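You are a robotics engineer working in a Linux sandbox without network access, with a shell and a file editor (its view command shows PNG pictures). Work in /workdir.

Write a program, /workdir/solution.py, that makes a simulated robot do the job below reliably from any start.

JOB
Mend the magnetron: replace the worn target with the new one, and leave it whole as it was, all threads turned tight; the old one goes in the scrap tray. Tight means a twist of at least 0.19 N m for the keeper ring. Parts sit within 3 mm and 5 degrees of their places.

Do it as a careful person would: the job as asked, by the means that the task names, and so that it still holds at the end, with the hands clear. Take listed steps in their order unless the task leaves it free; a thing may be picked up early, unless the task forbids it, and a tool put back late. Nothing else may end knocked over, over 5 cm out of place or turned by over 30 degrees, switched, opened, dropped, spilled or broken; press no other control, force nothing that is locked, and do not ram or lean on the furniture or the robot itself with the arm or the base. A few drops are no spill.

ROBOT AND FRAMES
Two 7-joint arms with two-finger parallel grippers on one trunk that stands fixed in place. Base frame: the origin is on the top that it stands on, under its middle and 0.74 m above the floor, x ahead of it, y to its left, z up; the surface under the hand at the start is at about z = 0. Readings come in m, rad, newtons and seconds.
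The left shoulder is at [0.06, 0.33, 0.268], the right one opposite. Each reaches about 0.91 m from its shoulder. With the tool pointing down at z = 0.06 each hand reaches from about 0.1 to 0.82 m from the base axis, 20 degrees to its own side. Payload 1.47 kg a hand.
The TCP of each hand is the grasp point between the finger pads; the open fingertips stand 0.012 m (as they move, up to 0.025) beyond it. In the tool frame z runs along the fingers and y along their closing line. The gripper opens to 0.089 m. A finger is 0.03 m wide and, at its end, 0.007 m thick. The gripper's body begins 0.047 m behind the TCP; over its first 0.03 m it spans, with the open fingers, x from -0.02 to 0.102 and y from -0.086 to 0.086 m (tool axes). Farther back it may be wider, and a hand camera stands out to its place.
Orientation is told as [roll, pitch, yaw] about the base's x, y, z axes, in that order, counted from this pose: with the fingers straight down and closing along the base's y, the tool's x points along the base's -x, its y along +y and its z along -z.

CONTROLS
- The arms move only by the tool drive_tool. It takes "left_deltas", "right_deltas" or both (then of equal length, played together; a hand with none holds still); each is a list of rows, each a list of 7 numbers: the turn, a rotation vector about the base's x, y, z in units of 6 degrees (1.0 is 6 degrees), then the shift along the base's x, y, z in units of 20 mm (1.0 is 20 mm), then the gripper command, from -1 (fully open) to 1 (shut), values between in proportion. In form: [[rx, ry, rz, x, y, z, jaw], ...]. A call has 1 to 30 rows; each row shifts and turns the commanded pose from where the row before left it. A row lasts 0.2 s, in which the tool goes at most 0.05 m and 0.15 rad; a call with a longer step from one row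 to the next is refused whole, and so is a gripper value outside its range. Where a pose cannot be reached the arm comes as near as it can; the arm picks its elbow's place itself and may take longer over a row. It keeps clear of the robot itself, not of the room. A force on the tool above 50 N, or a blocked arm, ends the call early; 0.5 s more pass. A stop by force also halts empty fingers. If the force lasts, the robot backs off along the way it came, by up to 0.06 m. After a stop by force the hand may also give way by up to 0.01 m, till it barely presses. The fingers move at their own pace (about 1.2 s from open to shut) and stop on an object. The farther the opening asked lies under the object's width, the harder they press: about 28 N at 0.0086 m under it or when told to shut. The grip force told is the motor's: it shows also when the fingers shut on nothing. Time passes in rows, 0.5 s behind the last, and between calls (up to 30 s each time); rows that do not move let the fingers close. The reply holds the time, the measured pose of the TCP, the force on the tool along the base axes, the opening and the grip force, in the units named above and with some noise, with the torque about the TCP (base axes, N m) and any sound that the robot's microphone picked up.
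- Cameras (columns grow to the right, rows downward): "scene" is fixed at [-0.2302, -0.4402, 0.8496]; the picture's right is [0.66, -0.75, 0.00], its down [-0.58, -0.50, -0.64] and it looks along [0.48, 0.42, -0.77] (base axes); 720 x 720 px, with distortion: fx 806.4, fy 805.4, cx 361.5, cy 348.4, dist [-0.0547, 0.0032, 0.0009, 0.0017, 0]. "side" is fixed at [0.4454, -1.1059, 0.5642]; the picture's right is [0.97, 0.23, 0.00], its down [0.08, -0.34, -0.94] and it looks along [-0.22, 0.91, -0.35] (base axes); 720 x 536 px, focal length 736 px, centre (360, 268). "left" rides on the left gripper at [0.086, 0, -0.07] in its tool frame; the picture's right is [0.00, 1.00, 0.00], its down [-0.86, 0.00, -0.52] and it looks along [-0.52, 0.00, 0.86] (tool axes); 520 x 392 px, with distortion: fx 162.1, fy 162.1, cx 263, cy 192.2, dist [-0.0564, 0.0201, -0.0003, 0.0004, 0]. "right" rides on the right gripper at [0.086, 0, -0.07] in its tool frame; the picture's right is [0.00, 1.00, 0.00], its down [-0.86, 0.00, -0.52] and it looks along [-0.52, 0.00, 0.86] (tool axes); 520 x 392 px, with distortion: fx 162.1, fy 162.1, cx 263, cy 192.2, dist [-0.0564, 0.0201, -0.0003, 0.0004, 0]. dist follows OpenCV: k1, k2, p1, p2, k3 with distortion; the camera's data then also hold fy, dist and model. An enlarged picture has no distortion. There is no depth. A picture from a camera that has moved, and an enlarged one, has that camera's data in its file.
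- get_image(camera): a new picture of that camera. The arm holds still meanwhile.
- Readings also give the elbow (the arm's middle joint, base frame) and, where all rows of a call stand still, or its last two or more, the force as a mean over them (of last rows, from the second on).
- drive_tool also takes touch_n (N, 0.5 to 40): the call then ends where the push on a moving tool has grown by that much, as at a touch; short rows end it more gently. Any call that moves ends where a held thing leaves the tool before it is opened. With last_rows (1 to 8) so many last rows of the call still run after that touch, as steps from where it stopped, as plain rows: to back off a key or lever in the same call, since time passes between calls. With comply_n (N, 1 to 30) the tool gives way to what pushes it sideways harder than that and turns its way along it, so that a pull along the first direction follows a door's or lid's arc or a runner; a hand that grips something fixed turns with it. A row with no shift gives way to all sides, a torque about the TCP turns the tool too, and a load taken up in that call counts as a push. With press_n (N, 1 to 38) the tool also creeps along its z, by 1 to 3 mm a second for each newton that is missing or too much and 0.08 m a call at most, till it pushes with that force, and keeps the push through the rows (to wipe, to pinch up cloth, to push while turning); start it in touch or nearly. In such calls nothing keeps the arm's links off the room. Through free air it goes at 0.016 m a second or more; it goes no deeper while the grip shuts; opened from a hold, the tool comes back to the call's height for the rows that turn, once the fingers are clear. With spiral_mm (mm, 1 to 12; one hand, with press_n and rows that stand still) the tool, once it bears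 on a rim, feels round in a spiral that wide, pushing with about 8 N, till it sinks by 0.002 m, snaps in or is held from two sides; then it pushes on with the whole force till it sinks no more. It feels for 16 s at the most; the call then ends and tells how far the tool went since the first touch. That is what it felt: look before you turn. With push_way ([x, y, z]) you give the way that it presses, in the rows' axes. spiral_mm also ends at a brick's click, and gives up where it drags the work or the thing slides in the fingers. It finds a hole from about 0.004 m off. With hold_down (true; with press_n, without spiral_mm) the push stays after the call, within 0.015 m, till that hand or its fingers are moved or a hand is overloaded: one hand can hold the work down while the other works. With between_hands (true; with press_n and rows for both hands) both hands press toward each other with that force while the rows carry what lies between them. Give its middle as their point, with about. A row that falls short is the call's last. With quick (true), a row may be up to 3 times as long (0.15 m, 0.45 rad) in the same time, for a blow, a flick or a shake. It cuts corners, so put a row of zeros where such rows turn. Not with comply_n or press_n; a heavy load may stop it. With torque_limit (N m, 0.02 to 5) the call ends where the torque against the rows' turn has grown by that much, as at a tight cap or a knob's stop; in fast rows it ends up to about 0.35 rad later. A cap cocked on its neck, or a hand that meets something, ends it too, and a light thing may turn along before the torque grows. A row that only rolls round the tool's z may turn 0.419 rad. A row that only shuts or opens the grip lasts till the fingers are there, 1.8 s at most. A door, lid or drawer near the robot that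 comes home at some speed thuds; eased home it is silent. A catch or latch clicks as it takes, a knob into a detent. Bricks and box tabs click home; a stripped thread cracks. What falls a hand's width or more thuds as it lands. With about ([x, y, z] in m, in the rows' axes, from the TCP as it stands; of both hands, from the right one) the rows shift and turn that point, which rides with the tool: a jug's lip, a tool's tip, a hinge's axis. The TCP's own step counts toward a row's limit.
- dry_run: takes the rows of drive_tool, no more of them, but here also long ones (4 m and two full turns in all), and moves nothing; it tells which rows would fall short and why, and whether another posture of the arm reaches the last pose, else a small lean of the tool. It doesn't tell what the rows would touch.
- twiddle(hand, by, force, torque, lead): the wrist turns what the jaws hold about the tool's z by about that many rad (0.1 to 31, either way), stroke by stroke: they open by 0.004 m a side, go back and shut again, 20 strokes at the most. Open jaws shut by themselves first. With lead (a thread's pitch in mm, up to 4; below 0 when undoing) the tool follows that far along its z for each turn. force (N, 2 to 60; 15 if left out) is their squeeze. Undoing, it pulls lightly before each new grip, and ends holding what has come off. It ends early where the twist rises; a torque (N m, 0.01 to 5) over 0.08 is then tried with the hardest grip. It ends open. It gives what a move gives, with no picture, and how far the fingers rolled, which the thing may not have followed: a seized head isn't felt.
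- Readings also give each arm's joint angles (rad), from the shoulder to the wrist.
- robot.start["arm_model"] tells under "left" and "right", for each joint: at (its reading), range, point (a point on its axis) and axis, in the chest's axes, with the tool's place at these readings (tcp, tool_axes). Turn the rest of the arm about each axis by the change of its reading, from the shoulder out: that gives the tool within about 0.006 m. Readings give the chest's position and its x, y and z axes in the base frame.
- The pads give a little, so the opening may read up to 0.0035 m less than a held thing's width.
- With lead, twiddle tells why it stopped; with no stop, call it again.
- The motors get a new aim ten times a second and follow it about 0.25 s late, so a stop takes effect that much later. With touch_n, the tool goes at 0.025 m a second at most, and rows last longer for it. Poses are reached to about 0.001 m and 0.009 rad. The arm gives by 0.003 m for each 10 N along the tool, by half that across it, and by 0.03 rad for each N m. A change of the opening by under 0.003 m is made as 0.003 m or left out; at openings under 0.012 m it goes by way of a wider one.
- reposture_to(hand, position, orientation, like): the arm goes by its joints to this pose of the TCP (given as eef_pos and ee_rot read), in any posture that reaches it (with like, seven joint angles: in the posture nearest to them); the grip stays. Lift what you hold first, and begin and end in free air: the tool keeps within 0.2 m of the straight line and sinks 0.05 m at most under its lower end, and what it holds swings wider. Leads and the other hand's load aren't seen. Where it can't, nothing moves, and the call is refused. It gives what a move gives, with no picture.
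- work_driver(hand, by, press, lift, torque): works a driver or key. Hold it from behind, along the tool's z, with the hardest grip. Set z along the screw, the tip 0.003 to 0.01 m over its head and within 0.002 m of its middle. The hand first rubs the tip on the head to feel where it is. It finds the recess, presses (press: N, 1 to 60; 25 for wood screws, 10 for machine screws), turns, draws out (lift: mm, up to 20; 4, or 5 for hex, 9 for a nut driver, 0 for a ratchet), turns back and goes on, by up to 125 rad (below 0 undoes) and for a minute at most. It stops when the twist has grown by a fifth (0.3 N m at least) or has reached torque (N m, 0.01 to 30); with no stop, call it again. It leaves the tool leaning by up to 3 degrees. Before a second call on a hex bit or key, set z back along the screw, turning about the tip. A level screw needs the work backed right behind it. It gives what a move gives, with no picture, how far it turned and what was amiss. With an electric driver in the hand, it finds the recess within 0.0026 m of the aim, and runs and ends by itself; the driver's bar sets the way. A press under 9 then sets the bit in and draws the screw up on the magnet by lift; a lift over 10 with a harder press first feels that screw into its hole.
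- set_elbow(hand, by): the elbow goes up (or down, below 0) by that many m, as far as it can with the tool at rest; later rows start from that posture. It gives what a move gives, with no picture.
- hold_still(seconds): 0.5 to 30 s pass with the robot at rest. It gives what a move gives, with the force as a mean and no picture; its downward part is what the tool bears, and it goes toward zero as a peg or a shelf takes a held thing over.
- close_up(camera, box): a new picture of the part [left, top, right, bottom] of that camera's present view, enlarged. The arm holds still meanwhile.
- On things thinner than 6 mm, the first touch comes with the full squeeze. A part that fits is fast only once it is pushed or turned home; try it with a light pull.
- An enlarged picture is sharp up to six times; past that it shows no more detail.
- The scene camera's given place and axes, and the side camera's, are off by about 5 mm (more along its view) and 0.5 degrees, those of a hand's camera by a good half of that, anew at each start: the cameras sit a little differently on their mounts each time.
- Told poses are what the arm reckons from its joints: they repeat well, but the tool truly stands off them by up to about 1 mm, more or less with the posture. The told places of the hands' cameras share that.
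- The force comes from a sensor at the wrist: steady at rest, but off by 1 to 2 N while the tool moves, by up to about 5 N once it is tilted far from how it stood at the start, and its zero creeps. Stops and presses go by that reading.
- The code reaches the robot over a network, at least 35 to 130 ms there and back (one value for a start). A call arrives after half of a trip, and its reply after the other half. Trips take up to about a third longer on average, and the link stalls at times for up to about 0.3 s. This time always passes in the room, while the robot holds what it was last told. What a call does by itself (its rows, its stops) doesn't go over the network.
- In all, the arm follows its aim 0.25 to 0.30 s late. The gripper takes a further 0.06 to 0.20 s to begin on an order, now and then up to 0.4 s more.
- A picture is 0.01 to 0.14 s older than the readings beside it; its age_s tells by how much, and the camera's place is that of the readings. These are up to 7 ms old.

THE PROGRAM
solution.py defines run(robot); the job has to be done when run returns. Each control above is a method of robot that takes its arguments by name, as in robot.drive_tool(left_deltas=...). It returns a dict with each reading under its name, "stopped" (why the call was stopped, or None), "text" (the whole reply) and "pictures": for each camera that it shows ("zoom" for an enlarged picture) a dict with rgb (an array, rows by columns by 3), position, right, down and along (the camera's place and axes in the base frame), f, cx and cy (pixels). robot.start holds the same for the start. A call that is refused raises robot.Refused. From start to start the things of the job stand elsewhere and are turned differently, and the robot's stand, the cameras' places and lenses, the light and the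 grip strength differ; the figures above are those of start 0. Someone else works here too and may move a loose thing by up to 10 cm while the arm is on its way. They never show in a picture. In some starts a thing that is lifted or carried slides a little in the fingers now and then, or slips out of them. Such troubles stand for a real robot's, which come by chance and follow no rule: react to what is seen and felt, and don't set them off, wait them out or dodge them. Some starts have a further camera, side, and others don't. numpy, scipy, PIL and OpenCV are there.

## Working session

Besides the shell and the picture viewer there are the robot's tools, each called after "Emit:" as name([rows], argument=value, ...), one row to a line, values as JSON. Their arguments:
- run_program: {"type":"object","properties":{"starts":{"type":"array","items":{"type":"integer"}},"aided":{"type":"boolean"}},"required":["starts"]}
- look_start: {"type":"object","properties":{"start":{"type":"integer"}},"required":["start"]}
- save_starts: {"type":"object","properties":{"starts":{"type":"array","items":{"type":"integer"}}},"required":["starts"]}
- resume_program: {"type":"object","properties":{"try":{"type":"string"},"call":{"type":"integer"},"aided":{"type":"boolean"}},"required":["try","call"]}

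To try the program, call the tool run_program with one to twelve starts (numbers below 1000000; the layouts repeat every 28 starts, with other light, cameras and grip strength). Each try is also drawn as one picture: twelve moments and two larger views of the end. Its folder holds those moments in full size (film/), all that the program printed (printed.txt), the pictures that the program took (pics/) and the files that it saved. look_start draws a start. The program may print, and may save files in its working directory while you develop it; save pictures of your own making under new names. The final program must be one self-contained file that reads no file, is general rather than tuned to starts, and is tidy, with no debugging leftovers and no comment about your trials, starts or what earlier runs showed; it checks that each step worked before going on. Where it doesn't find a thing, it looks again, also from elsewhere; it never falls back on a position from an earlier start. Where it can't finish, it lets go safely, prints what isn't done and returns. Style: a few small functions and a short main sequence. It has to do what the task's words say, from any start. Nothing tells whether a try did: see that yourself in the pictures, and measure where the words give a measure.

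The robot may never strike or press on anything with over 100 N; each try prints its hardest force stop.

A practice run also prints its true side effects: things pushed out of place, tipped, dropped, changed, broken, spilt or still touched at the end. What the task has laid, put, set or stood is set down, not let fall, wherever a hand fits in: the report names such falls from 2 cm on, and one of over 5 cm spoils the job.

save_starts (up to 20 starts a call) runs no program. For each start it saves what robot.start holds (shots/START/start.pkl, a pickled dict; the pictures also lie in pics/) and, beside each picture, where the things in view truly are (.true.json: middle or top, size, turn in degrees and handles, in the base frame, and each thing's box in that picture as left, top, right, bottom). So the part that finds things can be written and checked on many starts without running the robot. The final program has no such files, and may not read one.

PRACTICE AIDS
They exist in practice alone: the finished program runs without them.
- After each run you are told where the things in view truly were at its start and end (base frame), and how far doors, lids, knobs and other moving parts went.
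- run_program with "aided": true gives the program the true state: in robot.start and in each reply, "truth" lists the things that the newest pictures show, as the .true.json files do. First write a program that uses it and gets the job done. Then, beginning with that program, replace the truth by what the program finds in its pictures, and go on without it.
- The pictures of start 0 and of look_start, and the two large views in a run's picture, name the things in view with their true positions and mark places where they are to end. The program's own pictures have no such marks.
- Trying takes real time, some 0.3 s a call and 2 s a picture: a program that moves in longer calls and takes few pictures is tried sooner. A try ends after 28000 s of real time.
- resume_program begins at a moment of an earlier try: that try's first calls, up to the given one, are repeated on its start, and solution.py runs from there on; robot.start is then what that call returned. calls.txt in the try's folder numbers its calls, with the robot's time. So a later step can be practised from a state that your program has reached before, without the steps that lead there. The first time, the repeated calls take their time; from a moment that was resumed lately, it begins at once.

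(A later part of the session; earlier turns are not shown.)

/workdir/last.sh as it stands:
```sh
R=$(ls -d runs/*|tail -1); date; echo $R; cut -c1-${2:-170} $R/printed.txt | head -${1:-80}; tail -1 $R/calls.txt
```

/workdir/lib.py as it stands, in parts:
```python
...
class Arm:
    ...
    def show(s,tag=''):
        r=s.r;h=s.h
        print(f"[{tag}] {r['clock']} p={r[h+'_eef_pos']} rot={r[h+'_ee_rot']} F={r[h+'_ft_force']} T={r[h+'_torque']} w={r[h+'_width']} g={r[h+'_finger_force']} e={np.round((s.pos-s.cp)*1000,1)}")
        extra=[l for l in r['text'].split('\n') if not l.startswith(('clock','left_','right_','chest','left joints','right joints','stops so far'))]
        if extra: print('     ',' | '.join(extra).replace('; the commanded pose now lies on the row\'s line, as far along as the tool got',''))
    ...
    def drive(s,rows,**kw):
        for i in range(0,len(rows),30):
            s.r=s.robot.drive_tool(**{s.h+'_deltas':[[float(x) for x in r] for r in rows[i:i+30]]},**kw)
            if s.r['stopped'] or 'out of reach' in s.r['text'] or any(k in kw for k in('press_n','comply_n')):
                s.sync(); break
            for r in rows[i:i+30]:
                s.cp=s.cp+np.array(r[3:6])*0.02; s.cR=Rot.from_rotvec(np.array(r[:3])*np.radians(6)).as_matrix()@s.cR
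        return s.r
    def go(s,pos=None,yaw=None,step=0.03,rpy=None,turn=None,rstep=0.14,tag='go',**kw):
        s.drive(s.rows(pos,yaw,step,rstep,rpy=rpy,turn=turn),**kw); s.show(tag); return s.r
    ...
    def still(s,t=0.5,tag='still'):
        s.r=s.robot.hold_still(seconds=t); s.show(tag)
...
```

```bash
cd /workdir && cat > lay.py <<'E'
import json,glob,pickle,numpy as np
def layout(s):
    th={}
    for f in glob.glob(f'shots/{s}/pics/*.true.json'):
        for t in json.load(open(f))['things']: th[t['name']]=t
    return th
def xy(th,*names):
    for n in names:
        if n in th: return np.array(th[n].get('centre',th[n].get('top'))[:2])
    return np.array([np.nan]*2)
if __name__=='__main__':
  for s in range(28):
    th=layout(s); st=pickle.load(open(f'shots/{s}/start.pkl','rb'))
    C=xy(th,'chimney','ground shield'); T=xy(th,'scrap tray','head scrap'); S=xy(th,'target stand','new target')
    L=th['leaflet']
    d=lambda p:'L%.2f R%.2f'%(np.linalg.norm(p-[.06,.33]),np.linalg.norm(p-[.06,-.33]))
    print(s,'C',C,d(C),'T',T,d(T),'S',S,d(S),'leaf',L['centre'][:2],L['yaw'],'side' in st['pictures'])
E
python lay.py | tail -n +1 | cut -c1-150; python - <<'E'
import pickle,numpy as np
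for s in range(28):
    st=pickle.load(open(f'/workdir/shots/{s}/start.pkl','rb'))
    print(s,st['left_joint angles'],st['right_joint angles'])
E
```

```text
0 C [ 0.21 -0.02] L0.38 R0.34 T [0.215 0.18 ] L0.22 R0.53 S [ 0.067 -0.162] L0.49 R0.17 leaf [0.502, -0.114] -93.0 True
1 C [ 0.21 -0.02] L0.38 R0.34 T [0.215 0.18 ] L0.22 R0.53 S [ 0.139 -0.171] L0.51 R0.18 leaf [0.519, -0.125] -86.0 True
2 C [ 0.21 -0.02] L0.38 R0.34 T [0.215 0.18 ] L0.22 R0.53 S [ 0.07  -0.175] L0.51 R0.16 leaf [0.505, -0.057] -103.0 True
3 C [ 0.21 -0.02] L0.38 R0.34 T [0.215 0.18 ] L0.22 R0.53 S [ 0.076 -0.137] L0.47 R0.19 leaf [0.493, -0.112] -101.0 True
4 C [ 0.21 -0.12] L0.47 R0.26 T [0.215 0.08 ] L0.29 R0.44 S [ 0.309 -0.196] L0.58 R0.28 leaf [0.505, -0.276] -88.0 True
5 C [0.26 0.23] L0.22 R0.59 T [0.265 0.43 ] L0.23 R0.79 S [0.322 0.069] L0.37 R0.48 leaf [0.498, 0.254] -84.0 True
6 C [0.26 0.23] L0.22 R0.59 T [0.265 0.43 ] L0.23 R0.79 S [0.156 0.172] L0.18 R0.51 leaf [0.497, 0.24] -100.0 True
7 C [ 0.21 -0.12] L0.47 R0.26 T [0.215 0.08 ] L0.29 R0.44 S [ 0.242 -0.319] L0.67 R0.18 leaf [0.457, -0.358] -70.0 True
8 C [ 0.21 -0.02] L0.38 R0.34 T [0.215 0.18 ] L0.22 R0.53 S [ 0.194 -0.143] L0.49 R0.23 leaf [0.506, 0.014] -98.0 True
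9 C [0.26 0.13] L0.28 R0.50 T [0.265 0.33 ] L0.21 R0.69 S [ 0.132 -0.033] L0.37 R0.31 leaf [0.528, 0.098] -85.0 True
10 C [ 0.21 -0.02] L0.38 R0.34 T [0.215 0.18 ] L0.22 R0.53 S [ 0.249 -0.22 ] L0.58 R0.22 leaf [0.53, -0.113] -91.0 True
11 C [ 0.21 -0.07] L0.43 R0.30 T [0.215 0.13 ] L0.25 R0.49 S [ 0.077 -0.121] L0.45 R0.21 leaf [0.445, -0.259] -107.0 True
12 C [0.26 0.13] L0.28 R0.50 T [0.265 0.33 ] L0.21 R0.69 S [ 0.213 -0.023] L0.38 R0.34 leaf [0.533, -0.003] -95.0 True
13 C [0.26 0.13] L0.28 R0.50 T [0.265 0.33 ] L0.21 R0.69 S [0.127 0.042] L0.30 R0.38 leaf [0.501, 0.073] -72.0 True
14 C [0.26 0.13] L0.28 R0.50 T [0.265 0.33 ] L0.21 R0.69 S [ 0.182 -0.079] L0.43 R0.28 leaf [0.497, -0.04] -95.0 True
15 C [0.26 0.23] L0.22 R0.59 T [0.265 0.43 ] L0.23 R0.79 S [0.334 0.09 ] L0.36 R0.50 leaf [0.505, 0.058] -87.0 True
16 C [ 0.16 -0.17] L0.51 R0.19 T [0.165 0.03 ] L0.32 R0.38 S [ 0.207 -0.378] L0.72 R0.15 leaf [0.355, -0.364] -90.0 True
17 C [0.26 0.13] L0.28 R0.50 T [0.265 0.33 ] L0.21 R0.69 S [ 0.167 -0.014] L0.36 R0.33 leaf [0.511, -0.037] -88.0 True
18 C [ 0.21 -0.12] L0.47 R0.26 T [0.215 0.08 ] L0.29 R0.44 S [ 0.312 -0.235] L0.62 R0.27 leaf [0.519, -0.087] -86.0 True
19 C [0.26 0.23] L0.22 R0.59 T [0.265 0.43 ] L0.23 R0.79 S [0.218 0.105] L0.27 R0.46 leaf [0.471, 0.242] -91.0 True
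20 C [0.26 0.23] L0.22 R0.59 T [0.265 0.43 ] L0.23 R0.79 S [0.112 0.123] L0.21 R0.46 leaf [0.452, 0.245] -89.0 True
21 C [ 0.21 -0.02] L0.38 R0.34 T [0.215 0.18 ] L0.22 R0.53 S [ 0.173 -0.243] L0.58 R0.14 leaf [0.541, -0.138] -89.0 True
22 C [0.26 0.23] L0.22 R0.59 T [0.265 0.43 ] L0.23 R0.79 S [0.219 0.087] L0.29 R0.45 leaf [0.512, 0.023] -70.0 True
23 C [ 0.21 -0.02] L0.38 R0.34 T [0.215 0.18 ] L0.22 R0.53 S [ 0.333 -0.213] L0.61 R0.30 leaf [0.529, -0.16] -89.0 True
24 C [ 0.21 -0.02] L0.38 R0.34 T [0.215 0.18 ] L0.22 R0.53 S [ 0.204 -0.223] L0.57 R0.18 leaf [0.502, -0.203] -99.0 True
25 C [0.26 0.13] L0.28 R0.50 T [0.265 0.33 ] L0.21 R0.69 S [ 0.173 -0.001] L0.35 R0.35 leaf [0.5, -0.004] -71.0 True
26 C [0.21 0.03] L0.34 R0.39 T [0.215 0.23 ] L0.18 R0.58 S [ 0.093 -0.137] L0.47 R0.20 leaf [0.528, 0.028] -93.0 True
27 C [ 0.21 -0.07] L0.43 R0.30 T [0.215 0.13 ] L0.25 R0.49 S [ 0.096 -0.135] L0.47 R0.20 leaf [0.501, -0.057] -91.0 True
0 [1.068, -0.424, -0.4, 2.103, -0.161, 1.435, -2.414] [1.08, -0.717, -0.424, 2.173, -0.274, 1.637, -2.409]
1 [0.656, -0.262, -0.01, 1.974, -0.003, 1.429, -2.496] [1.398, -0.567, -0.808, 2.1, -0.401, 1.466, -2.424]
2 [1.459, -0.309, -0.887, 2.056, -0.25, 1.293, -2.475] [1.094, -0.581, -0.428, 2.119, -0.229, 1.56, -2.409]
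3 [0.682, -0.297, -0.26, 2.149, -0.079, 1.279, -2.686] [1.131, -0.476, -0.435, 1.99, -0.195, 1.59, -2.407]
4 [0.541, 0.091, 0.117, 1.644, -0.01, 1.407, -2.484] [-1.114, -0.4, 0.518, 2.096, 0.197, 1.401, 2.48]
5 [-0.937, -0.415, 0.251, 2.035, 0.101, 1.511, 2.429] [0.836, -0.103, 0.105, 1.733, 0.012, 1.51, -2.203]
6 [-0.798, -0.386, 0.215, 2.143, 0.082, 1.375, 2.527] [0.525, 0.152, 0.182, 1.632, -0.028, 1.36, -2.431]
7 [0.7, 0.019, 0.108, 1.587, -0.002, 1.536, -2.334] [-1.194, -0.414, 0.614, 2.136, 0.239, 1.356, 2.47]
8 [1.068, -0.429, -0.403, 2.138, -0.168, 1.403, -2.414] [1.108, -0.525, -0.438, 2.135, -0.216, 1.492, -2.402]
9 [-0.894, -0.325, 0.243, 1.915, 0.077, 1.543, 2.477] [0.52, 0.162, 0.187, 1.454, -0.03, 1.527, -2.435]
10 [0.833, -0.257, -0.162, 1.878, -0.042, 1.518, -2.463] [1.089, -0.724, -0.424, 2.152, -0.278, 1.665, -2.405]
11 [0.393, 0.096, 0.267, 1.525, -0.026, 1.522, -2.482] [-1.038, -0.639, 0.791, 2.199, 0.443, 1.435, 2.721]
12 [-0.726, -0.372, 0.168, 2.108, 0.061, 1.401, 2.56] [0.773, 0.086, 0.089, 1.553, -0.009, 1.501, -2.281]
13 [-0.86, -0.33, 0.216, 2.066, 0.072, 1.4, 2.473] [0.555, 0.178, 0.166, 1.468, -0.03, 1.497, -2.423]
14 [-0.902, -0.36, 0.262, 1.95, 0.091, 1.539, 2.484] [0.539, 0.171, 0.18, 1.492, -0.031, 1.48, -2.423]
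15 [-0.984, -0.644, 0.553, 2.208, 0.321, 1.506, 2.592] [0.826, 0.161, 0.077, 1.419, -0.012, 1.562, -2.241]
16 [0.597, 0.194, 0.12, 1.401, -0.023, 1.55, -2.424] [-0.862, -0.66, 0.34, 2.175, 0.206, 1.597, 2.557]
17 [-1.215, -0.403, 0.649, 2.08, 0.246, 1.398, 2.492] [0.583, 0.192, 0.148, 1.47, -0.028, 1.484, -2.412]
18 [0.757, -0.072, 0.202, 1.707, 0.014, 1.503, -2.183] [-1.173, -0.349, 0.768, 2.047, 0.246, 1.356, 2.653]
19 [-0.817, -0.368, 0.276, 2.014, 0.098, 1.484, 2.574] [0.759, 0.101, 0.124, 1.71, -0.012, 1.33, -2.26]
20 [-1.121, -0.468, 0.515, 2.053, 0.227, 1.506, 2.475] [0.829, 0.152, 0.077, 1.515, -0.012, 1.475, -2.234]
21 [0.517, -0.009, 0.052, 1.611, -0.002, 1.539, -2.569] [1.388, -0.572, -0.838, 2.194, -0.422, 1.374, -2.417]
22 [-1.063, -0.421, 0.414, 2.107, 0.168, 1.424, 2.436] [0.831, 0.138, 0.066, 1.552, -0.009, 1.454, -2.243]
23 [0.831, -0.255, -0.155, 2.005, -0.04, 1.388, -2.454] [1.628, -0.768, -1.018, 2.126, -0.634, 1.501, -2.323]
24 [0.944, -0.415, -0.312, 2.192, -0.127, 1.349, -2.456] [1.344, -0.648, -0.773, 2.152, -0.438, 1.492, -2.423]
25 [-0.812, -0.56, 0.391, 2.065, 0.204, 1.602, 2.672] [0.794, 0.112, 0.091, 1.693, -0.01, 1.337, -2.253]
26 [1.421, -0.806, -0.798, 2.19, -0.545, 1.58, -2.342] [0.777, -0.239, -0.106, 2.112, -0.026, 1.267, -2.461]
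27 [0.585, -0.185, 0.096, 1.936, 0.019, 1.391, -2.464] [1.244, -0.819, -0.731, 2.288, -0.513, 1.531, -2.426]
```

```bash
cd /workdir && sed -n 1,75p runs/010_start0/printed.txt | cut -c1-190; grep -n "turn" runs/010_start0/printed.txt | cut -c1-190 | sed -n 1,30p; ls runs/010_start0; tail -3 runs/010_start0/calls.txt
```

```text
[go] 2.4 p=[0.3002, 0.3494, 0.3391] rot=[-0.002, 0.002, 0.005] F=[-0.1, 0.0, 0.0] T=[0.0, -0.02, -0.01] w=0.0887 g=0.1 e=[ 0.2 -0.6 -0.9]
[go] 4.3 p=[0.3258, -0.217, 0.1892] rot=[-0.002, 0.002, 0.002] F=[-0.3, 0.0, -0.2] T=[-0.01, -0.04, 0.01] w=0.0389 g=0.1 e=[ 0.  -0.1 -0.8]
[go] 6.1 p=[0.2097, -0.0865, 0.1892] rot=[-0.003, 0.0, 0.003] F=[-0.1, 0.0, -0.1] T=[0.01, -0.02, 0.01] w=0.0389 g=0.1 e=[-0.3 -0.5 -0.8]
[go] 6.9 p=[0.21, -0.0867, 0.1633] rot=[-0.002, 0.002, 0.003] F=[-0.2, 0.1, -0.2] T=[-0.02, -0.03, 0.01] w=0.0389 g=0.0 e=[ 0.  -0.7 -0.6]
[down] 8.3 p=[0.2102, -0.0866, 0.1435] rot=[-0.002, 0.002, 0.003] F=[-0.2, 0.1, -0.1] T=[-0.02, -0.03, 0.02] w=0.0389 g=0.0 e=[ 0.2 -0.6 -0.4]
[grip] 10.1 p=[0.2101, -0.0852, 0.1438] rot=[0.002, 0.002, 0.004] F=[-0.5, 3.6, 0.0] T=[0.01, -0.01, 0.01] w=0.022 g=27.9 e=[ 0.1  0.8 -0.1]
[still] 11.2 p=[0.2101, -0.0852, 0.1438] rot=[0.002, 0.002, 0.004] F=[-0.4, 3.7, 0.0] T=[0.01, 0.01, 0.01] w=0.022 g=27.6 e=[ 0.1  0.8 -0.1]
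[pull] 12.4 p=[0.2101, -0.0852, 0.1438] rot=[0.002, 0.002, 0.004] F=[1.4, 7.3, -5.8] T=[0.04, -0.02, 0.0] w=0.022 g=28.0 e=[ 0.1  0.8 -2.1]
[pull] 13.6 p=[0.2102, -0.0856, 0.1473] rot=[-0.002, 0.002, 0.003] F=[0.1, 0.7, -1.4] T=[-0.01, -0.02, 0.01] w=0.022 g=27.9 e=[ 0.2  0.4 -0.6]
      heard: pop
[pull] 14.7 p=[0.2102, -0.0856, 0.149] rot=[-0.002, 0.002, 0.003] F=[-0.1, 0.5, -1.1] T=[-0.05, -0.04, 0.0] w=0.022 g=28.1 e=[ 0.2  0.4 -0.9]
[pull] 15.9 p=[0.2102, -0.0854, 0.1511] rot=[-0.002, 0.002, 0.003] F=[-0.2, 0.1, -1.1] T=[-0.04, -0.03, 0.0] w=0.022 g=28.2 e=[ 0.2  0.6 -0.8]
[pull] 17.1 p=[0.2101, -0.0857, 0.1536] rot=[-0.002, 0.002, 0.003] F=[-0.2, 0.1, -0.9] T=[-0.04, -0.02, 0.0] w=0.022 g=27.9 e=[ 0.1  0.3 -0.3]
[pull] 18.3 p=[0.21, -0.086, 0.1563] rot=[-0.002, 0.002, 0.003] F=[-0.1, -0.1, -0.8] T=[-0.01, 0.0, 0.01] w=0.022 g=27.8 e=[0.  0.  0.4]
[go] 19.3 p=[0.2096, -0.0869, 0.1905] rot=[-0.002, 0.002, 0.003] F=[-0.5, 0.0, -0.9] T=[-0.02, -0.06, 0.01] w=0.022 g=27.9 e=[-0.4 -0.9  0.5]
[go] 21.3 p=[0.3101, -0.2403, 0.1905] rot=[-0.002, 0.002, 0.001] F=[-0.1, 0.3, -0.9] T=[-0.07, -0.01, 0.01] w=0.022 g=27.6 e=[ 0.1 -0.3  0.5]
[go] 23.0 p=[0.3104, -0.2408, 0.051] rot=[0.002, -0.002, 0.002] F=[0.0, 0.0, -0.6] T=[-0.03, 0.0, 0.01] w=0.022 g=27.5 e=[ 0.4 -0.8  0.1]
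[touch] 24.9 p=[0.3102, -0.2399, 0.0427] rot=[0.0, -0.002, 0.002] F=[-0.5, -0.3, 0.4] T=[-0.03, -0.02, 0.0] w=0.022 g=28.0 e=[0. 0. 0.]
      stopped in row 6 (right hand): the force on the tool changed by as much as was asked
[still] 25.9 p=[0.3102, -0.2399, 0.0427] rot=[0.0, -0.002, 0.002] F=[-0.5, -0.1, 0.4] T=[-0.04, -0.02, 0.01] w=0.022 g=28.4 e=[0. 0. 0.]
[grip] 27.5 p=[0.3102, -0.2399, 0.0427] rot=[0.002, -0.002, 0.002] F=[-0.1, 0.0, 0.3] T=[0.0, -0.02, 0.01] w=0.0389 g=0.0 e=[0. 0. 0.]
[go] 29.1 p=[0.3105, -0.2402, 0.1904] rot=[0.002, -0.006, 0.002] F=[-0.1, 0.1, 0.4] T=[-0.02, -0.01, 0.0] w=0.068 g=0.1 e=[ 0.3 -0.3  0.4]
[go] 32.1 p=[0.2103, -0.0202, 0.1897] rot=[0.0, -0.005, -1.576] F=[-0.1, 0.3, 0.2] T=[-0.04, -0.02, 0.01] w=0.068 g=0.0 e=[ 0.3 -0.2 -0.3]
[go] 33.3 p=[0.2103, -0.0209, 0.1247] rot=[0.0, -0.005, -1.573] F=[0.1, -0.2, 0.3] T=[0.01, 0.03, 0.01] w=0.068 g=0.0 e=[ 0.3 -0.9  0.4]
[down] 34.6 p=[0.2105, -0.021, 0.1045] rot=[0.0, -0.005, -1.574] F=[0.0, 0.3, 0.2] T=[-0.04, 0.01, 0.01] w=0.068 g=0.0 e=[ 0.5 -1.   0.2]
[grip] 36.4 p=[0.2103, -0.0209, 0.1048] rot=[0.001, -0.002, -1.572] F=[-0.1, 0.0, 0.2] T=[0.0, -0.01, 0.01] w=0.052 g=26.7 e=[ 0.3 -0.9  0.5]
[still] 37.5 p=[0.2103, -0.0208, 0.1048] rot=[0.001, -0.002, -1.572] F=[0.0, -0.1, 0.2] T=[0.01, -0.01, 0.0] w=0.052 g=27.4 e=[ 0.3 -0.8  0.5]
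[pull] 38.7 p=[0.2104, -0.0205, 0.1062] rot=[0.002, -0.002, -1.574] F=[-0.1, 0.1, -0.8] T=[-0.01, -0.01, 0.01] w=0.052 g=27.6 e=[ 0.4 -0.5 -0.1]
[pull] 39.9 p=[0.2104, -0.0209, 0.1084] rot=[0.004, 0.0, -1.572] F=[-0.4, 0.1, -0.8] T=[0.01, 0.06, 0.01] w=0.052 g=27.3 e=[ 0.4 -0.9  0.1]
[pull] 41.1 p=[0.2106, -0.0206, 0.11] rot=[0.004, 0.0, -1.572] F=[0.0, 0.1, -0.6] T=[-0.02, 0.01, 0.01] w=0.052 g=27.3 e=[ 0.6 -0.6 -0.3]
[go] 42.3 p=[0.2103, -0.0213, 0.1901] rot=[0.002, -0.002, -1.574] F=[-0.2, -0.1, -0.8] T=[0.01, -0.03, 0.01] w=0.052 g=27.6 e=[ 0.3 -1.3  0.1]
[go] 43.9 p=[0.2207, -0.1508, 0.1905] rot=[0.002, 0.002, -1.572] F=[-0.1, -0.2, -0.8] T=[0.02, -0.03, 0.01] w=0.052 g=26.9 e=[ 0.7 -0.8  0.5]
[go] 45.7 p=[0.2204, -0.1511, 0.0371] rot=[0.002, 0.003, -1.572] F=[-0.3, 0.2, -0.7] T=[-0.03, -0.03, 0.01] w=0.052 g=26.4 e=[ 0.4 -1.1 -0.2]
[touch] 47.5 p=[0.2207, -0.1507, 0.0296] rot=[0.002, 0.003, -1.572] F=[-0.2, 0.0, 1.0] T=[-0.03, -0.04, 0.0] w=0.052 g=27.2 e=[0. 0. 0.]
      stopped in row 6 (right hand): the force on the tool changed by as much as was asked
[still] 48.6 p=[0.2207, -0.1507, 0.0296] rot=[0.002, 0.003, -1.572] F=[0.0, -0.1, 0.3] T=[0.0, -0.01, 0.0] w=0.052 g=26.8 e=[0. 0. 0.]
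[grip] 50.2 p=[0.2207, -0.1507, 0.0296] rot=[0.002, 0.003, -1.572] F=[-0.1, 0.2, 0.3] T=[-0.03, -0.01, 0.01] w=0.0684 g=0.1 e=[0. 0. 0.]
[go] 52.0 p=[0.2206, -0.1505, 0.1897] rot=[0.004, 0.003, -1.572] F=[-0.1, 0.1, 0.1] T=[-0.02, -0.02, 0.0] w=0.0752 g=0.1 e=[-0.1  0.2 -0.3]
[go] 53.8 p=[0.2099, -0.0197, 0.1904] rot=[0.002, -0.002, -1.573] F=[-0.1, 0.1, 0.0] T=[-0.01, -0.01, 0.01] w=0.0752 g=0.1 e=[-0.1  0.3  0.4]
[go] 55.2 p=[0.2099, -0.0205, 0.0956] rot=[0.0, -0.003, -1.575] F=[0.0, 0.0, 0.2] T=[0.0, 0.0, 0.01] w=0.0752 g=0.0 e=[-0.1 -0.5 -0.4]
[down] 56.6 p=[0.2098, -0.02, 0.0758] rot=[0.0, -0.003, -1.575] F=[0.0, 0.2, 0.1] T=[-0.02, 0.01, 0.0] w=0.0752 g=0.1 e=[-0.2  0.  -0.2]
[grip] 58.4 p=[0.2098, -0.02, 0.0759] rot=[0.0, -0.002, -1.575] F=[-0.1, 0.0, 0.4] T=[-0.02, -0.01, 0.02] w=0.0592 g=27.5 e=[-0.2  0.  -0.1]
[still] 59.5 p=[0.2098, -0.02, 0.0759] rot=[0.0, -0.002, -1.575] F=[0.0, 0.1, 0.2] T=[-0.02, 0.01, -0.02] w=0.0592 g=27.8 e=[-0.2  0.  -0.1]
[pull] 60.6 p=[0.2098, -0.02, 0.0759] rot=[0.0, -0.002, -1.575] F=[1.2, 2.2, -3.1] T=[-0.01, -0.04, 0.05] w=0.0592 g=27.8 e=[-0.2  0.  -2.1]
[pull] 61.8 p=[0.2098, -0.0202, 0.0791] rot=[0.0, -0.002, -1.575] F=[-0.2, -0.1, -2.2] T=[0.02, -0.02, 0.0] w=0.0592 g=27.6 e=[-0.2 -0.2 -0.9]
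      heard: pop
[pull] 63.0 p=[0.2096, -0.0203, 0.081] rot=[0.0, -0.002, -1.575] F=[-0.1, 0.3, -2.5] T=[-0.02, -0.03, 0.0] w=0.0592 g=27.5 e=[-0.4 -0.3 -1. ]
[pull] 64.2 p=[0.2097, -0.0203, 0.0838] rot=[0.0, -0.002, -1.575] F=[0.0, 0.1, -2.4] T=[-0.02, 0.0, 0.0] w=0.0592 g=27.5 e=[-0.3 -0.3 -0.2]
[pull] 65.4 p=[0.2094, -0.0203, 0.0861] rot=[0.0, -0.002, -1.575] F=[-0.3, 0.3, -2.5] T=[-0.04, -0.05, 0.01] w=0.0592 g=27.7 e=[-0.6 -0.3  0.1]
[pull] 66.6 p=[0.2099, -0.0205, 0.0879] rot=[0.0, -0.002, -1.575] F=[-0.1, 0.4, -2.1] T=[-0.06, -0.02, 0.0] w=0.0592 g=27.8 e=[-0.1 -0.5 -0.1]
[go] 68.0 p=[0.2103, -0.0204, 0.19] rot=[0.0, -0.003, -1.575] F=[0.0, -0.1, -2.2] T=[0.01, -0.01, 0.0] w=0.0592 g=27.6 e=[ 0.3 -0.4 -0. ]
[go] 69.9 p=[0.3307, 0.0699, 0.1899] rot=[0.0, -0.002, -1.575] F=[-0.2, 0.2, -2.1] T=[-0.03, -0.02, 0.01] w=0.0592 g=27.8 e=[ 0.7 -0.1 -0.1]
[go] 71.5 p=[0.3298, 0.0697, 0.0522] rot=[0.0, -0.002, -1.575] F=[-0.1, 0.5, -2.2] T=[-0.08, -0.02, 0.01] w=0.0592 g=28.2 e=[-0.2 -0.3  0.2]
[touch] 73.7 p=[0.3301, 0.07, 0.0435] rot=[0.0, -0.003, -1.575] F=[-0.1, 0.3, -2.5] T=[-0.06, 0.0, 0.01] w=0.0592 g=27.7 e=[0. 0. 0.]
      stopped in row 7 (right hand): the force on the tool changed by as much as was asked
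[still] 74.8 p=[0.3303, 0.0702, 0.0438] rot=[0.0, -0.002, -1.575] F=[-0.1, 0.0, -2.4] T=[-0.01, -0.01, 0.0] w=0.0592 g=27.7 e=[0.2 0.2 0.3]
[grip] 76.3 p=[0.3302, 0.0701, 0.0436] rot=[0.0, -0.002, -1.575] F=[-0.1, 0.5, 0.0] T=[-0.09, -0.01, 0.0] w=0.0749 g=0.0 e=[0.1 0.1 0.1]
[go] 77.9 p=[0.3298, 0.0702, 0.1902] rot=[0.0, -0.002, -1.575] F=[-0.2, 0.3, -0.2] T=[-0.05, -0.04, 0.01] w=0.0635 g=0.1 e=[-0.3  0.2  0.2]
[go] 80.1 p=[0.2096, -0.0196, 0.1899] rot=[0.002, 0.007, -2.618] F=[-0.1, 0.4, 0.0] T=[-0.07, 0.0, 0.0] w=0.0635 g=0.1 e=[-0.4  0.4 -0.1]
[go] 81.3 p=[0.2101, -0.0195, 0.1008] rot=[0.002, 0.005, -2.613] F=[-0.1, 0.1, -0.1] T=[-0.02, -0.02, 0.01] w=0.0635 g=0.0 e=[0.1 0.5 0.4]
[go] 82.7 p=[0.21, -0.0199, 0.0805] rot=[0.002, 0.005, -2.613] F=[-0.2, 0.0, 0.0] T=[0.0, -0.03, 0.01] w=0.0635 g=0.1 e=[0.  0.1 0.1]
[grip] 84.5 p=[0.2097, -0.0195, 0.0805] rot=[0.0, 0.007, -2.617] F=[-0.2, 0.2, 0.2] T=[-0.01, -0.02, 0.01] w=0.0508 g=26.9 e=[-0.3  0.5  0.1]
[turn] 88.1 p=[0.21, -0.0195, 0.0808] rot=[0.002, 0.002, -0.52] F=[0.0, 0.0, 0.2] T=[-0.02, -0.05, 0.0] w=0.0508 g=26.8 e=[0.  0.5 0. ]
[grip] 89.7 p=[0.21, -0.0195, 0.0808] rot=[0.002, 0.002, -0.52] F=[-0.4, 0.0, -0.1] T=[0.0, -0.06, 0.0] w=0.0619 g=0.1 e=[0.  0.5 0. ]
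[go] 91.6 p=[0.2105, -0.0196, 0.0806] rot=[-0.002, 0.002, -2.619] F=[0.2, -0.1, -0.2] T=[0.01, 0.02, 0.0] w=0.0619 g=0.0 e=[ 0.5  0.4 -0.2]
[grip] 93.4 p=[0.2102, -0.0191, 0.0805] rot=[-0.002, 0.004, -2.619] F=[1.8, 2.2, 0.0] T=[-0.05, -0.01, 0.02] w=0.0511 g=26.8 e=[ 0.2  0.9 -0.3]
[turn] 97.0 p=[0.2094, -0.019, 0.0811] rot=[0.0, 0.003, -0.522] F=[-2.6, 1.5, 2.2] T=[-0.03, 0.01, -0.04] w=0.0511 g=27.4 e=[-0.6  1.   0. ]
[grip] 98.6 p=[0.2099, -0.02, 0.0801] rot=[0.0, 0.004, -0.525] F=[0.0, 0.3, 0.2] T=[-0.06, -0.01, 0.0] w=0.0616 g=0.0 e=[-0.1  0.  -1. ]
[go] 100.4 p=[0.2104, -0.0202, 0.0797] rot=[-0.003, 0.004, -2.622] F=[0.1, -0.1, 0.2] T=[0.01, 0.01, 0.0] w=0.0616 g=0.0 e=[ 0.4 -0.2 -1.4]
[grip] 102.4 p=[0.2102, -0.0195, 0.0799] rot=[-0.005, 0.004, -2.622] F=[-0.1, 0.1, 0.3] T=[-0.01, -0.02, 0.01] w=0.0508 g=27.3 e=[ 0.2  0.5 -1.2]
[turn] 106.0 p=[0.2095, -0.0192, 0.0805] rot=[-0.003, 0.004, -0.52] F=[-2.4, 2.2, 0.2] T=[-0.01, 0.02, -0.03] w=0.0508 g=27.5 e=[-0.5  0.8 -0.9]
[grip] 107.5 p=[0.2102, -0.0198, 0.0805] rot=[-0.003, 0.004, -0.52] F=[-0.2, 0.0, 0.0] T=[0.0, -0.03, 0.01] w=0.0625 g=0.1 e=[ 0.2  0.2 -0.9]
[go] 109.3 p=[0.2101, -0.0199, 0.0801] rot=[0.0, -0.002, -2.621] F=[0.3, -0.1, 0.1] T=[0.0, 0.04, 0.0] w=0.0625 g=0.1 e=[ 0.1  0.1 -1.3]
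[grip] 111.1 p=[0.2102, -0.0191, 0.0805] rot=[-0.002, -0.002, -2.618] F=[-0.3, 0.2, 0.3] T=[-0.02, -0.03, 0.01] w=0.0508 g=27.3 e=[ 0.2  0.9 -0.9]
[turn] 114.7 p=[0.2092, -0.0191, 0.0808] rot=[0.0, -0.002, -0.518] F=[-2.5, 2.2, 0.0] T=[0.0, 0.0, -0.04] w=0.0508 g=27.4 e=[-0.8  0.9 -1. ]
63:[turn] 88.1 p=[0.21, -0.0195, 0.0808] rot=[0.002, 0.002, -0.52] F=[0.0, 0.0, 0.2] T=[-0.02, -0.05, 0.0] w=0.0508 g=26.8 e=[0.  0.5 0. ]
67:[turn] 97.0 p=[0.2094, -0.019, 0.0811] rot=[0.0, 0.003, -0.522] F=[-2.6, 1.5, 2.2] T=[-0.03, 0.01, -0.04] w=0.0511 g=27.4 e=[-0.6  1.   0. ]
71:[turn] 106.0 p=[0.2095, -0.0192, 0.0805] rot=[-0.003, 0.004, -0.52] F=[-2.4, 2.2, 0.2] T=[-0.01, 0.02, -0.03] w=0.0508 g=27.5 e=[-0.5  0.8 -0.9]
75:[turn] 114.7 p=[0.2092, -0.0191, 0.0808] rot=[0.0, -0.002, -0.518] F=[-2.5, 2.2, 0.0] T=[0.0, 0.0, -0.04] w=0.0508 g=27.4 e=[-0.8  0.9 -1. ]
79:[turn] 123.2 p=[0.2099, -0.0195, 0.0808] rot=[-0.002, -0.002, -0.522] F=[0.3, -0.3, 0.1] T=[0.02, 0.0, -0.05] w=0.0511 g=28.1 e=[-0.1  0.5 -1.3]
83:[turn] 131.8 p=[0.2099, -0.0196, 0.0806] rot=[0.0, 0.004, -0.524] F=[-0.4, -0.2, 0.0] T=[0.04, -0.03, -0.05] w=0.0508 g=27.8 e=[-0.1  0.4 -1.8]
87:[turn] 140.5 p=[0.2097, -0.0192, 0.0806] rot=[0.0, 0.003, -0.518] F=[-2.1, 2.3, 0.0] T=[-0.01, 0.01, -0.04] w=0.0508 g=27.4 e=[-0.3  0.8 -2.1]
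91:[turn] 149.1 p=[0.2097, -0.0191, 0.0803] rot=[-0.005, 0.004, -0.517] F=[-1.9, 2.4, -0.1] T=[-0.07, 0.04, -0.03] w=0.0511 g=27.1 e=[-0.3  0.9 -2.8]
97:[turn] 160.0 p=[0.2097, -0.0192, 0.0805] rot=[0.0, 0.002, -0.519] F=[-2.2, 1.9, 0.0] T=[0.01, 0.02, -0.02] w=0.0508 g=27.5 e=[-0.3  0.8 -2.9]
103:[turn] 170.9 p=[0.21, -0.0192, 0.0804] rot=[-0.003, 0.002, -0.522] F=[-0.1, -0.1, 0.0] T=[-0.01, 0.0, -0.01] w=0.0508 g=27.3 e=[ 0.   0.8 -3.3]
170:[turn] 265.5 p=[0.2098, -0.0194, 0.0838] rot=[-0.005, 0.007, -2.621] F=[0.9, 5.0, -4.1] T=[-0.13, -0.07, -0.01] w=0.0508 g=27.7 e=[-0.2  0.6 -0.3]
176:[turn] 275.6 p=[0.2092, -0.0198, 0.0833] rot=[-0.007, 0.002, -2.614] F=[-3.5, 3.3, -0.2] T=[0.15, 0.14, -0.03] w=0.0511 g=27.6 e=[-0.8  0.2 -0.4]
182:[turn] 285.4 p=[0.2087, -0.0199, 0.0836] rot=[-0.003, 0.0, -2.62] F=[-4.6, 0.7, 0.6] T=[0.25, 0.2, -0.03] w=0.0508 g=27.7 e=[-1.3  0.1  0.2]
187:[turn] 295.6 p=[0.209, -0.0197, 0.0833] rot=[-0.002, 0.007, -2.611] F=[-2.8, 1.7, 1.7] T=[0.16, 0.12, 0.0] w=0.0508 g=27.5 e=[-1.   0.3  0.2]
192:[turn] 305.9 p=[0.2091, -0.0198, 0.0838] rot=[-0.005, 0.006, -2.618] F=[-3.7, 5.1, -0.1] T=[0.03, 0.01, 0.04] w=0.0511 g=27.5 e=[-0.9  0.2  1.1]
197:[turn] 316.1 p=[0.2087, -0.0198, 0.084] rot=[-0.003, 0.003, -2.618] F=[-3.6, 5.7, -0.1] T=[-0.06, 0.03, 0.04] w=0.0508 g=27.4 e=[-1.3  0.2  1.6]
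202:[turn] 326.4 p=[0.2091, -0.0198, 0.0835] rot=[-0.004, 0.005, -2.615] F=[-3.6, 5.7, -0.1] T=[-0.23, -0.11, 0.04] w=0.0508 g=27.4 e=[-0.9  0.2  1.4]
207:[turn] 336.5 p=[0.209, -0.0198, 0.0838] rot=[-0.003, 0.002, -2.618] F=[-1.5, 3.0, 0.0] T=[0.03, -0.04, 0.05] w=0.0511 g=28.1 e=[-1.   0.2  2. ]
212:[turn] 346.3 p=[0.209, -0.0198, 0.084] rot=[-0.004, 0.002, -2.613] F=[-3.1, 5.0, -0.2] T=[0.0, -0.01, 0.04] w=0.0508 g=27.6 e=[-1.   0.2  2.6]
217:[turn] 355.6 p=[0.2097, -0.0204, 0.0836] rot=[-0.002, 0.003, -1.677] F=[-1.0, 0.2, 0.2] T=[0.04, 0.0, -0.33] w=0.0508 g=27.7 e=[0. 0. 0.]
calls.txt
film
film.png
pics
printed.txt
solution.py
286 459.5 s drive_tool
287 460.2 s drive_tool
288 460.3 s get_image
```

```bash
cd /workdir && cat > exp.py <<'E'
def run(robot):
    L=Arm(robot,'left'); L.go([0.25,0.05,0.3],0.8); L.go([0.25,0.05,0.2],0.8); L.still()
    for u in (0.004,0.001,0.0004):
        for rz in (0,1.0,-1.0):
            p=L.pos
            L.drive([[0,0,rz*0.3,0,0,u,-1]]*30); print(u,rz,'asked',u*30*20,'got',np.round((L.pos-p)*1000,1))
    for k in range(12):
        L.drive([[0,0,0,0.01,0,0,-1]]); L.show('x+0.2')
    for k in range(12):
        L.drive([[0,0,0,0,0,0.01,-1]]); L.show('z+0.2'); print(L.r['left_joint angles'])
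    p=L.pos
    for k in range(6):
        L.drive([[0,0,3.9*(-1)**k,0,0,0.025,-1]]*1); L.show('roll+0.5')
    print(L.r['text'])
E
cat lib.py exp.py > solution.py
```

```text
(no output)
```

Emit:
run_program(starts=[0])

```text
start 0: the program ran to its end; ended at 87 s after 42 calls; force stops 0; side effects: none; picture: runs/011_start0/film.png
truly, at the start (base frame, m): new target middle [0.067, -0.162, 0.029], turned -67.0 degrees; chimney middle [0.21, -0.02, 0.087], turned -90.0 degrees; ground shield middle [0.21, -0.02, 0.057], turned -90.0 degrees; shutter middle [0.21, -0.045, 0.116], turned -90.0 degrees; head scrap top [0.215, 0.18, 0.004], turned -90.0 degrees; leaflet middle [0.502, -0.114, 0.133], turned -93.0 degrees; scrap tray middle [0.215, 0.18, 0.013], turned -90.0 degrees; glove box middle [0.515, 0.4, 0.035], turned -86.0 degrees; target stand middle [0.067, -0.162, 0.013], turned -67.0 degrees
truly, at the end (base frame, m): new target middle [0.067, -0.162, 0.029], turned -67.0 degrees; chimney middle [0.21, -0.02, 0.087], turned -90.0 degrees; ground shield middle [0.21, -0.02, 0.057], turned -90.0 degrees; shutter middle [0.21, -0.045, 0.116], turned -90.0 degrees; head scrap top [0.215, 0.18, 0.004], turned -90.0 degrees; scrap tray middle [0.215, 0.18, 0.013], turned -90.0 degrees; leaflet middle [0.502, -0.114, 0.133], turned -93.0 degrees; target stand middle [0.067, -0.162, 0.013], turned -67.0 degrees
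.1] T=[-0.03, 0.03, 0.0] w=0.0887 g=0.0 e=[ 0.6 -0.5 -1.4]
[1.002, -0.421, -0.031, 2.503, -0.012, 1.061, -1.36]
[z+0.2] 80.1 p=[0.2529, 0.0495, 0.2099] rot=[0.002, 0.002, 0.801] F=[0.2, 0.3, -0.1] T=[-0.06, 0.04, -0.01] w=0.0887 g=0.1 e=[ 0.5 -0.5 -1.6]
[1.002, -0.421, -0.031, 2.503, -0.012, 1.061, -1.36]
[z+0.2] 80.9 p=[0.253, 0.0495, 0.2099] rot=[0.002, 0.002, 0.801] F=[0.1, 0.1, 0.1] T=[-0.03, 0.02, -0.01] w=0.0887 g=0.1 e=[ 0.6 -0.5 -1.8]
[1.002, -0.421, -0.031, 2.503, -0.012, 1.061, -1.36]
[z+0.2] 81.7 p=[0.2529, 0.0493, 0.2111] rot=[0.002, 0.002, 0.801] F=[0.1, 0.1, -0.1] T=[-0.02, 0.03, -0.01] w=0.0887 g=0.0 e=[ 0.5 -0.7 -0.8]
[1.002, -0.422, -0.031, 2.501, -0.012, 1.065, -1.36]
[z+0.2] 82.4 p=[0.2529, 0.0494, 0.211] rot=[0.002, 0.002, 0.801] F=[0.1, 0.1, -0.2] T=[-0.01, 0.03, 0.0] w=0.0887 g=0.1 e=[ 0.5 -0.6 -1.1]
[1.002, -0.422, -0.031, 2.501, -0.012, 1.065, -1.36]
[roll+0.5] 83.2 p=[0.2528, 0.0495, 0.2113] rot=[0.004, 0.0, 1.211] F=[0.2, -0.1, -0.2] T=[0.01, 0.04, -0.01] w=0.0887 g=0.2 e=[ 0.4 -0.5 -1.3]
[roll+0.5] 84.0 p=[0.2528, 0.05, 0.2119] rot=[0.001, 0.0, 0.796] F=[0.1, 0.1, 0.0] T=[-0.02, 0.03, 0.0] w=0.0887 g=0.1 e=[ 0.4  0.  -1.2]
[roll+0.5] 84.8 p=[0.2525, 0.0499, 0.2125] rot=[0.003, 0.0, 1.215] F=[0.1, 0.2, -0.1] T=[-0.03, 0.03, -0.01] w=0.0887 g=0.1 e=[ 0.1 -0.1 -1.1]
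[roll+0.5] 85.6 p=[0.2525, 0.0497, 0.2128] rot=[0.002, 0.0, 0.796] F=[0.2, 0.0, -0.1] T=[-0.02, 0.04, -0.01] w=0.0887 g=0.0 e=[ 0.1 -0.3 -1.3]
[roll+0.5] 86.4 p=[0.2524, 0.0501, 0.2139] rot=[0.003, -0.002, 1.213] F=[0.3, -0.2, 0.0] T=[0.03, 0.04, 0.0] w=0.0887 g=0.0 e=[ 0.   0.1 -0.7]
[roll+0.5] 87.2 p=[0.2524, 0.0498, 0.2138] rot=[0.002, 0.0, 0.796] F=[0.1, -0.2, -0.1] T=[0.01, 0.02, 0.0] w=0.0887 g=0.0 e=[ 0.  -0.2 -1.3]
clock: 87.2
left_eef_pos: [0.2524, 0.0498, 0.2138]
left_ee_rot: [0.002, 0.0, 0.796]
left_ft_force: [0.1, -0.2, -0.1]
left_torque: [0.01, 0.02, 0.0]
left_width: 0.0887
left_finger_force: 0.0
left_joint angles: [1.007, -0.428, -0.035, 2.496, -0.017, 1.073, -1.361]
left_elbow: [0.0221, 0.393, 0.5562]
right_eef_pos: [0.3258, -0.217, 0.3709]
right_ee_rot: [0.0, -0.002, 0.002]
right_ft_force: [0.2, -0.1, 0.0]
right_torque: [0.01, 0.02, 0.0]
right_width: 0.0887
right_finger_force: 0.0
right_joint angles: [1.08, -0.717, -0.422, 2.173, -0.274, 1.635, -2.409]
right_elbow: [0.005, -0.478, 0.5202]
left joints allow a turn about the tool's z of: [2.618, -5.236]
chest position: [-0.0002, 0.0001, 0.268]
chest axes: [[1.0, 0.0, 0.0], [0.0, 1.0, 0.0], [0.0, 0.0, 1.0]]
```

```bash
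cd /workdir && sh last.sh 45 150 | cut -c1-150 | grep -v "^\[1.00"; grep -n "e=" runs/011*/printed.txt | awk -F'e=' '{print $NF}' | tr '\n' ' '
```

```text
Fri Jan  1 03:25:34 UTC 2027
runs/011_start0
[go] 1.8 p=[0.25, 0.0496, 0.2999] rot=[-0.003, -0.003, 0.797] F=[-0.1, 0.2, -0.1] T=[-0.02, -0.01, -0.01] w=0.0887 g=0.0 e=[-0.  -0.4 -0.1]
[go] 3.2 p=[0.25, 0.0498, 0.1991] rot=[0.002, 0.002, 0.798] F=[0.3, 0.0, -0.1] T=[-0.01, 0.03, -0.01] w=0.0887 g=0.0 e=[-0.  -0.2 -0.9]
[still] 4.3 p=[0.2501, 0.0497, 0.1994] rot=[0.0, 0.002, 0.798] F=[0.0, 0.1, 0.0] T=[-0.02, 0.0, 0.0] w=0.0887 g=0.0 e=[ 0.1 -0.3 -0.6]
0.004 0 asked 2.4 got [-0.2  0.2  2.8]
0.004 1.0 asked 2.4 got [ 0.1 -0.2  3. ]
0.004 -1.0 asked 2.4 got [ 0.2 -0.1  3.2]
0.001 0 asked 0.6 got [0.1 0.1 0. ]
0.001 1.0 asked 0.6 got [ 0.  -0.1  0.4]
0.001 -1.0 asked 0.6 got [ 0.  -0.2 -0.3]
0.0004 0 asked 0.24 got [0. 0. 0.]
0.0004 1.0 asked 0.24 got [-0.1 -0.1 -0.3]
0.0004 -1.0 asked 0.24 got [-0.1  0.1  0.1]
[x+0.2] 64.3 p=[0.2502, 0.0494, 0.2083] rot=[0.002, 0.002, 0.801] F=[0.0, 0.1, 0.0] T=[-0.01, 0.02, 0.0] w=0.0887 g=0.0 e=[-0.  -0.6 -1.4]
[x+0.2] 65.1 p=[0.2501, 0.0494, 0.2083] rot=[0.002, 0.002, 0.801] F=[0.1, 0.0, 0.0] T=[0.0, 0.03, 0.0] w=0.0887 g=0.1 e=[-0.3 -0.6 -1.4]
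[x+0.2] 65.9 p=[0.2501, 0.0494, 0.2083] rot=[0.002, 0.002, 0.801] F=[0.2, 0.0, 0.2] T=[0.0, 0.05, 0.0] w=0.0887 g=0.0 e=[-0.5 -0.6 -1.4]
[x+0.2] 66.7 p=[0.251, 0.0503, 0.2081] rot=[0.002, 0.002, 0.803] F=[0.0, 0.0, 0.1] T=[0.01, 0.01, 0.0] w=0.0887 g=0.1 e=[ 0.2  0.3 -1.6]
[x+0.2] 67.5 p=[0.2514, 0.0496, 0.208] rot=[0.002, 0.002, 0.801] F=[0.1, 0.1, 0.1] T=[-0.02, 0.01, 0.01] w=0.0887 g=0.1 e=[ 0.4 -0.4 -1.7]
[x+0.2] 68.3 p=[0.2514, 0.0495, 0.208] rot=[0.002, 0.002, 0.801] F=[-0.1, 0.1, 0.1] T=[-0.02, -0.01, 0.01] w=0.0887 g=0.1 e=[ 0.2 -0.5 -1.7]
[x+0.2] 69.1 p=[0.2514, 0.0495, 0.208] rot=[0.002, 0.002, 0.801] F=[0.0, 0.1, 0.1] T=[-0.02, 0.0, 0.0] w=0.0887 g=0.0 e=[ 0.  -0.5 -1.7]
[x+0.2] 69.8 p=[0.2515, 0.0495, 0.208] rot=[0.002, 0.002, 0.801] F=[0.1, 0.1, 0.1] T=[-0.01, 0.01, 0.01] w=0.0887 g=0.1 e=[-0.1 -0.5 -1.7]
[x+0.2] 70.6 p=[0.2514, 0.0495, 0.208] rot=[0.002, 0.002, 0.801] F=[0.0, 0.0, 0.1] T=[0.0, 0.0, 0.01] w=0.0887 g=0.1 e=[-0.4 -0.5 -1.7]
[x+0.2] 71.4 p=[0.2514, 0.0495, 0.208] rot=[0.002, 0.002, 0.801] F=[0.1, 0.0, 0.0] T=[0.0, 0.01, 0.01] w=0.0887 g=0.0 e=[-0.6 -0.5 -1.7]
[x+0.2] 72.2 p=[0.2525, 0.0505, 0.2081] rot=[0.002, 0.002, 0.803] F=[0.1, 0.0, 0.0] T=[-0.01, 0.02, 0.0] w=0.0887 g=0.1 e=[ 0.3  0.5 -1.6]
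[x+0.2] 73.0 p=[0.2524, 0.0504, 0.2081] rot=[0.002, 0.002, 0.801] F=[-0.1, 0.1, 0.2] T=[-0.01, -0.01, 0.0] w=0.0887 g=0.1 e=[ 0.   0.4 -1.6]
[z+0.2] 73.8 p=[0.253, 0.0493, 0.2092] rot=[0.002, 0.002, 0.803] F=[0.0, 0.2, -0.1] T=[-0.03, 0.01, 0.0] w=0.0887 g=0.0 e=[ 0.6 -0.7 -0.7]
[z+0.2] 74.6 p=[0.2529, 0.0494, 0.2091] rot=[0.002, 0.002, 0.801] F=[0.0, 0.1, 0.0] T=[-0.03, 0.0, 0.0] w=0.0887 g=0.0 e=[ 0.5 -0.6 -1. ]
[z+0.2] 75.4 p=[0.253, 0.0494, 0.2091] rot=[0.002, 0.002, 0.801] F=[-0.1, 0.1, 0.1] T=[-0.03, -0.01, 0.0] w=0.0887 g=0.1 e=[ 0.6 -0.6 -1.2]
[z+0.2] 76.2 p=[0.253, 0.0494, 0.2091] rot=[0.002, 0.002, 0.801] F=[0.0, 0.0, -0.2] T=[-0.01, 0.01, 0.0] w=0.0887 g=0.1 e=[ 0.6 -0.6 -1.4]
[z+0.2] 76.9 p=[0.253, 0.0494, 0.2091] rot=[0.002, 0.002, 0.801] F=[0.1, 0.0, -0.2] T=[-0.01, 0.02, 0.0] w=0.0887 g=0.1 e=[ 0.6 -0.6 -1.6]
[z+0.2] 77.7 p=[0.253, 0.0494, 0.21] rot=[0.002, 0.002, 0.801] F=[0.2, 0.1, 0.1] T=[-0.03, 0.03, -0.01] w=0.0887 g=0.1 e=[ 0.6 -0.6 -0.9]
[z+0.2] 78.5 p=[0.253, 0.0495, 0.2099] rot=[0.002, 0.002, 0.801] F=[0.1, 0.1, 0.0] T=[-0.02, 0.03, 0.0] w=0.0887 g=0.1 e=[ 0.6 -0.5 -1.2]
[z+0.2] 79.3 p=[0.253, 0.0495, 0.2099] rot=[0.002, 0.002, 0.801] F=[0.1, 0.2, -0.1] T=[-0.03, 0.03, 0.0] w=0.0887 g=0.0 e=[ 0.6 -0.5 -1.4]
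[z+0.2] 80.1 p=[0.2529, 0.0495, 0.2099] rot=[0.002, 0.002, 0.801] F=[0.2, 0.3, -0.1] T=[-0.06, 0.04, -0.01] w=0.0887 g=0.1 e=[ 0.5 -0.5 -1.6]
[z+0.2] 80.9 p=[0.253, 0.0495, 0.2099] rot=[0.002, 0.002, 0.801] F=[0.1, 0.1, 0.1] T=[-0.03, 0.02, -0.01] w=0.0887 g=0.1 e=[ 0.6 -0.5 -1.8]
[z+0.2] 81.7 p=[0.2529, 0.0493, 0.2111] rot=[0.002, 0.002, 0.801] F=[0.1, 0.1, -0.1] T=[-0.02, 0.03, -0.01] w=0.0887 g=0.0 e=[ 0.5 -0.7 -0.8]
42 87.2 s drive_tool
[-0.  -0.4 -0.1] [-0.  -0.2 -0.9] [ 0.1 -0.3 -0.6] [-0.  -0.6 -1.4] [-0.3 -0.6 -1.4] [-0.5 -0.6 -1.4] [ 0.2  0.3 -1.6] [ 0.4 -0.4 -1.7] [ 0.2 -0.5 -1.7] [ 0.  -0.5 -1.7] [-0.1 -0.5 -1.7] [-0.4 -0.5 -1.7] [-0.6 -0.5 -1.7] [ 0.3  0.5 -1.6] [ 0.   0.4 -1.6] [ 0.6 -0.7 -0.7] [ 0.5 -0.6 -1. ] [ 0.6 -0.6 -1.2] [ 0.6 -0.6 -1.4] [ 0.6 -0.6 -1.6] [ 0.6 -0.6 -0.9] [ 0.6 -0.5 -1.2] [ 0.6 -0.5 -1.4] [ 0.5 -0.5 -1.6] [ 0.6 -0.5 -1.8] [ 0.5 -0.7 -0.8] [ 0.5 -0.6 -1.1] [ 0.4 -0.5 -1.3] [ 0.4  0.  -1.2] [ 0.1 -0.1 -1.1] [ 0.1 -0.3 -1.3] [ 0.   0.1 -0.7] [ 0.  -0.2 -1.3] 
```

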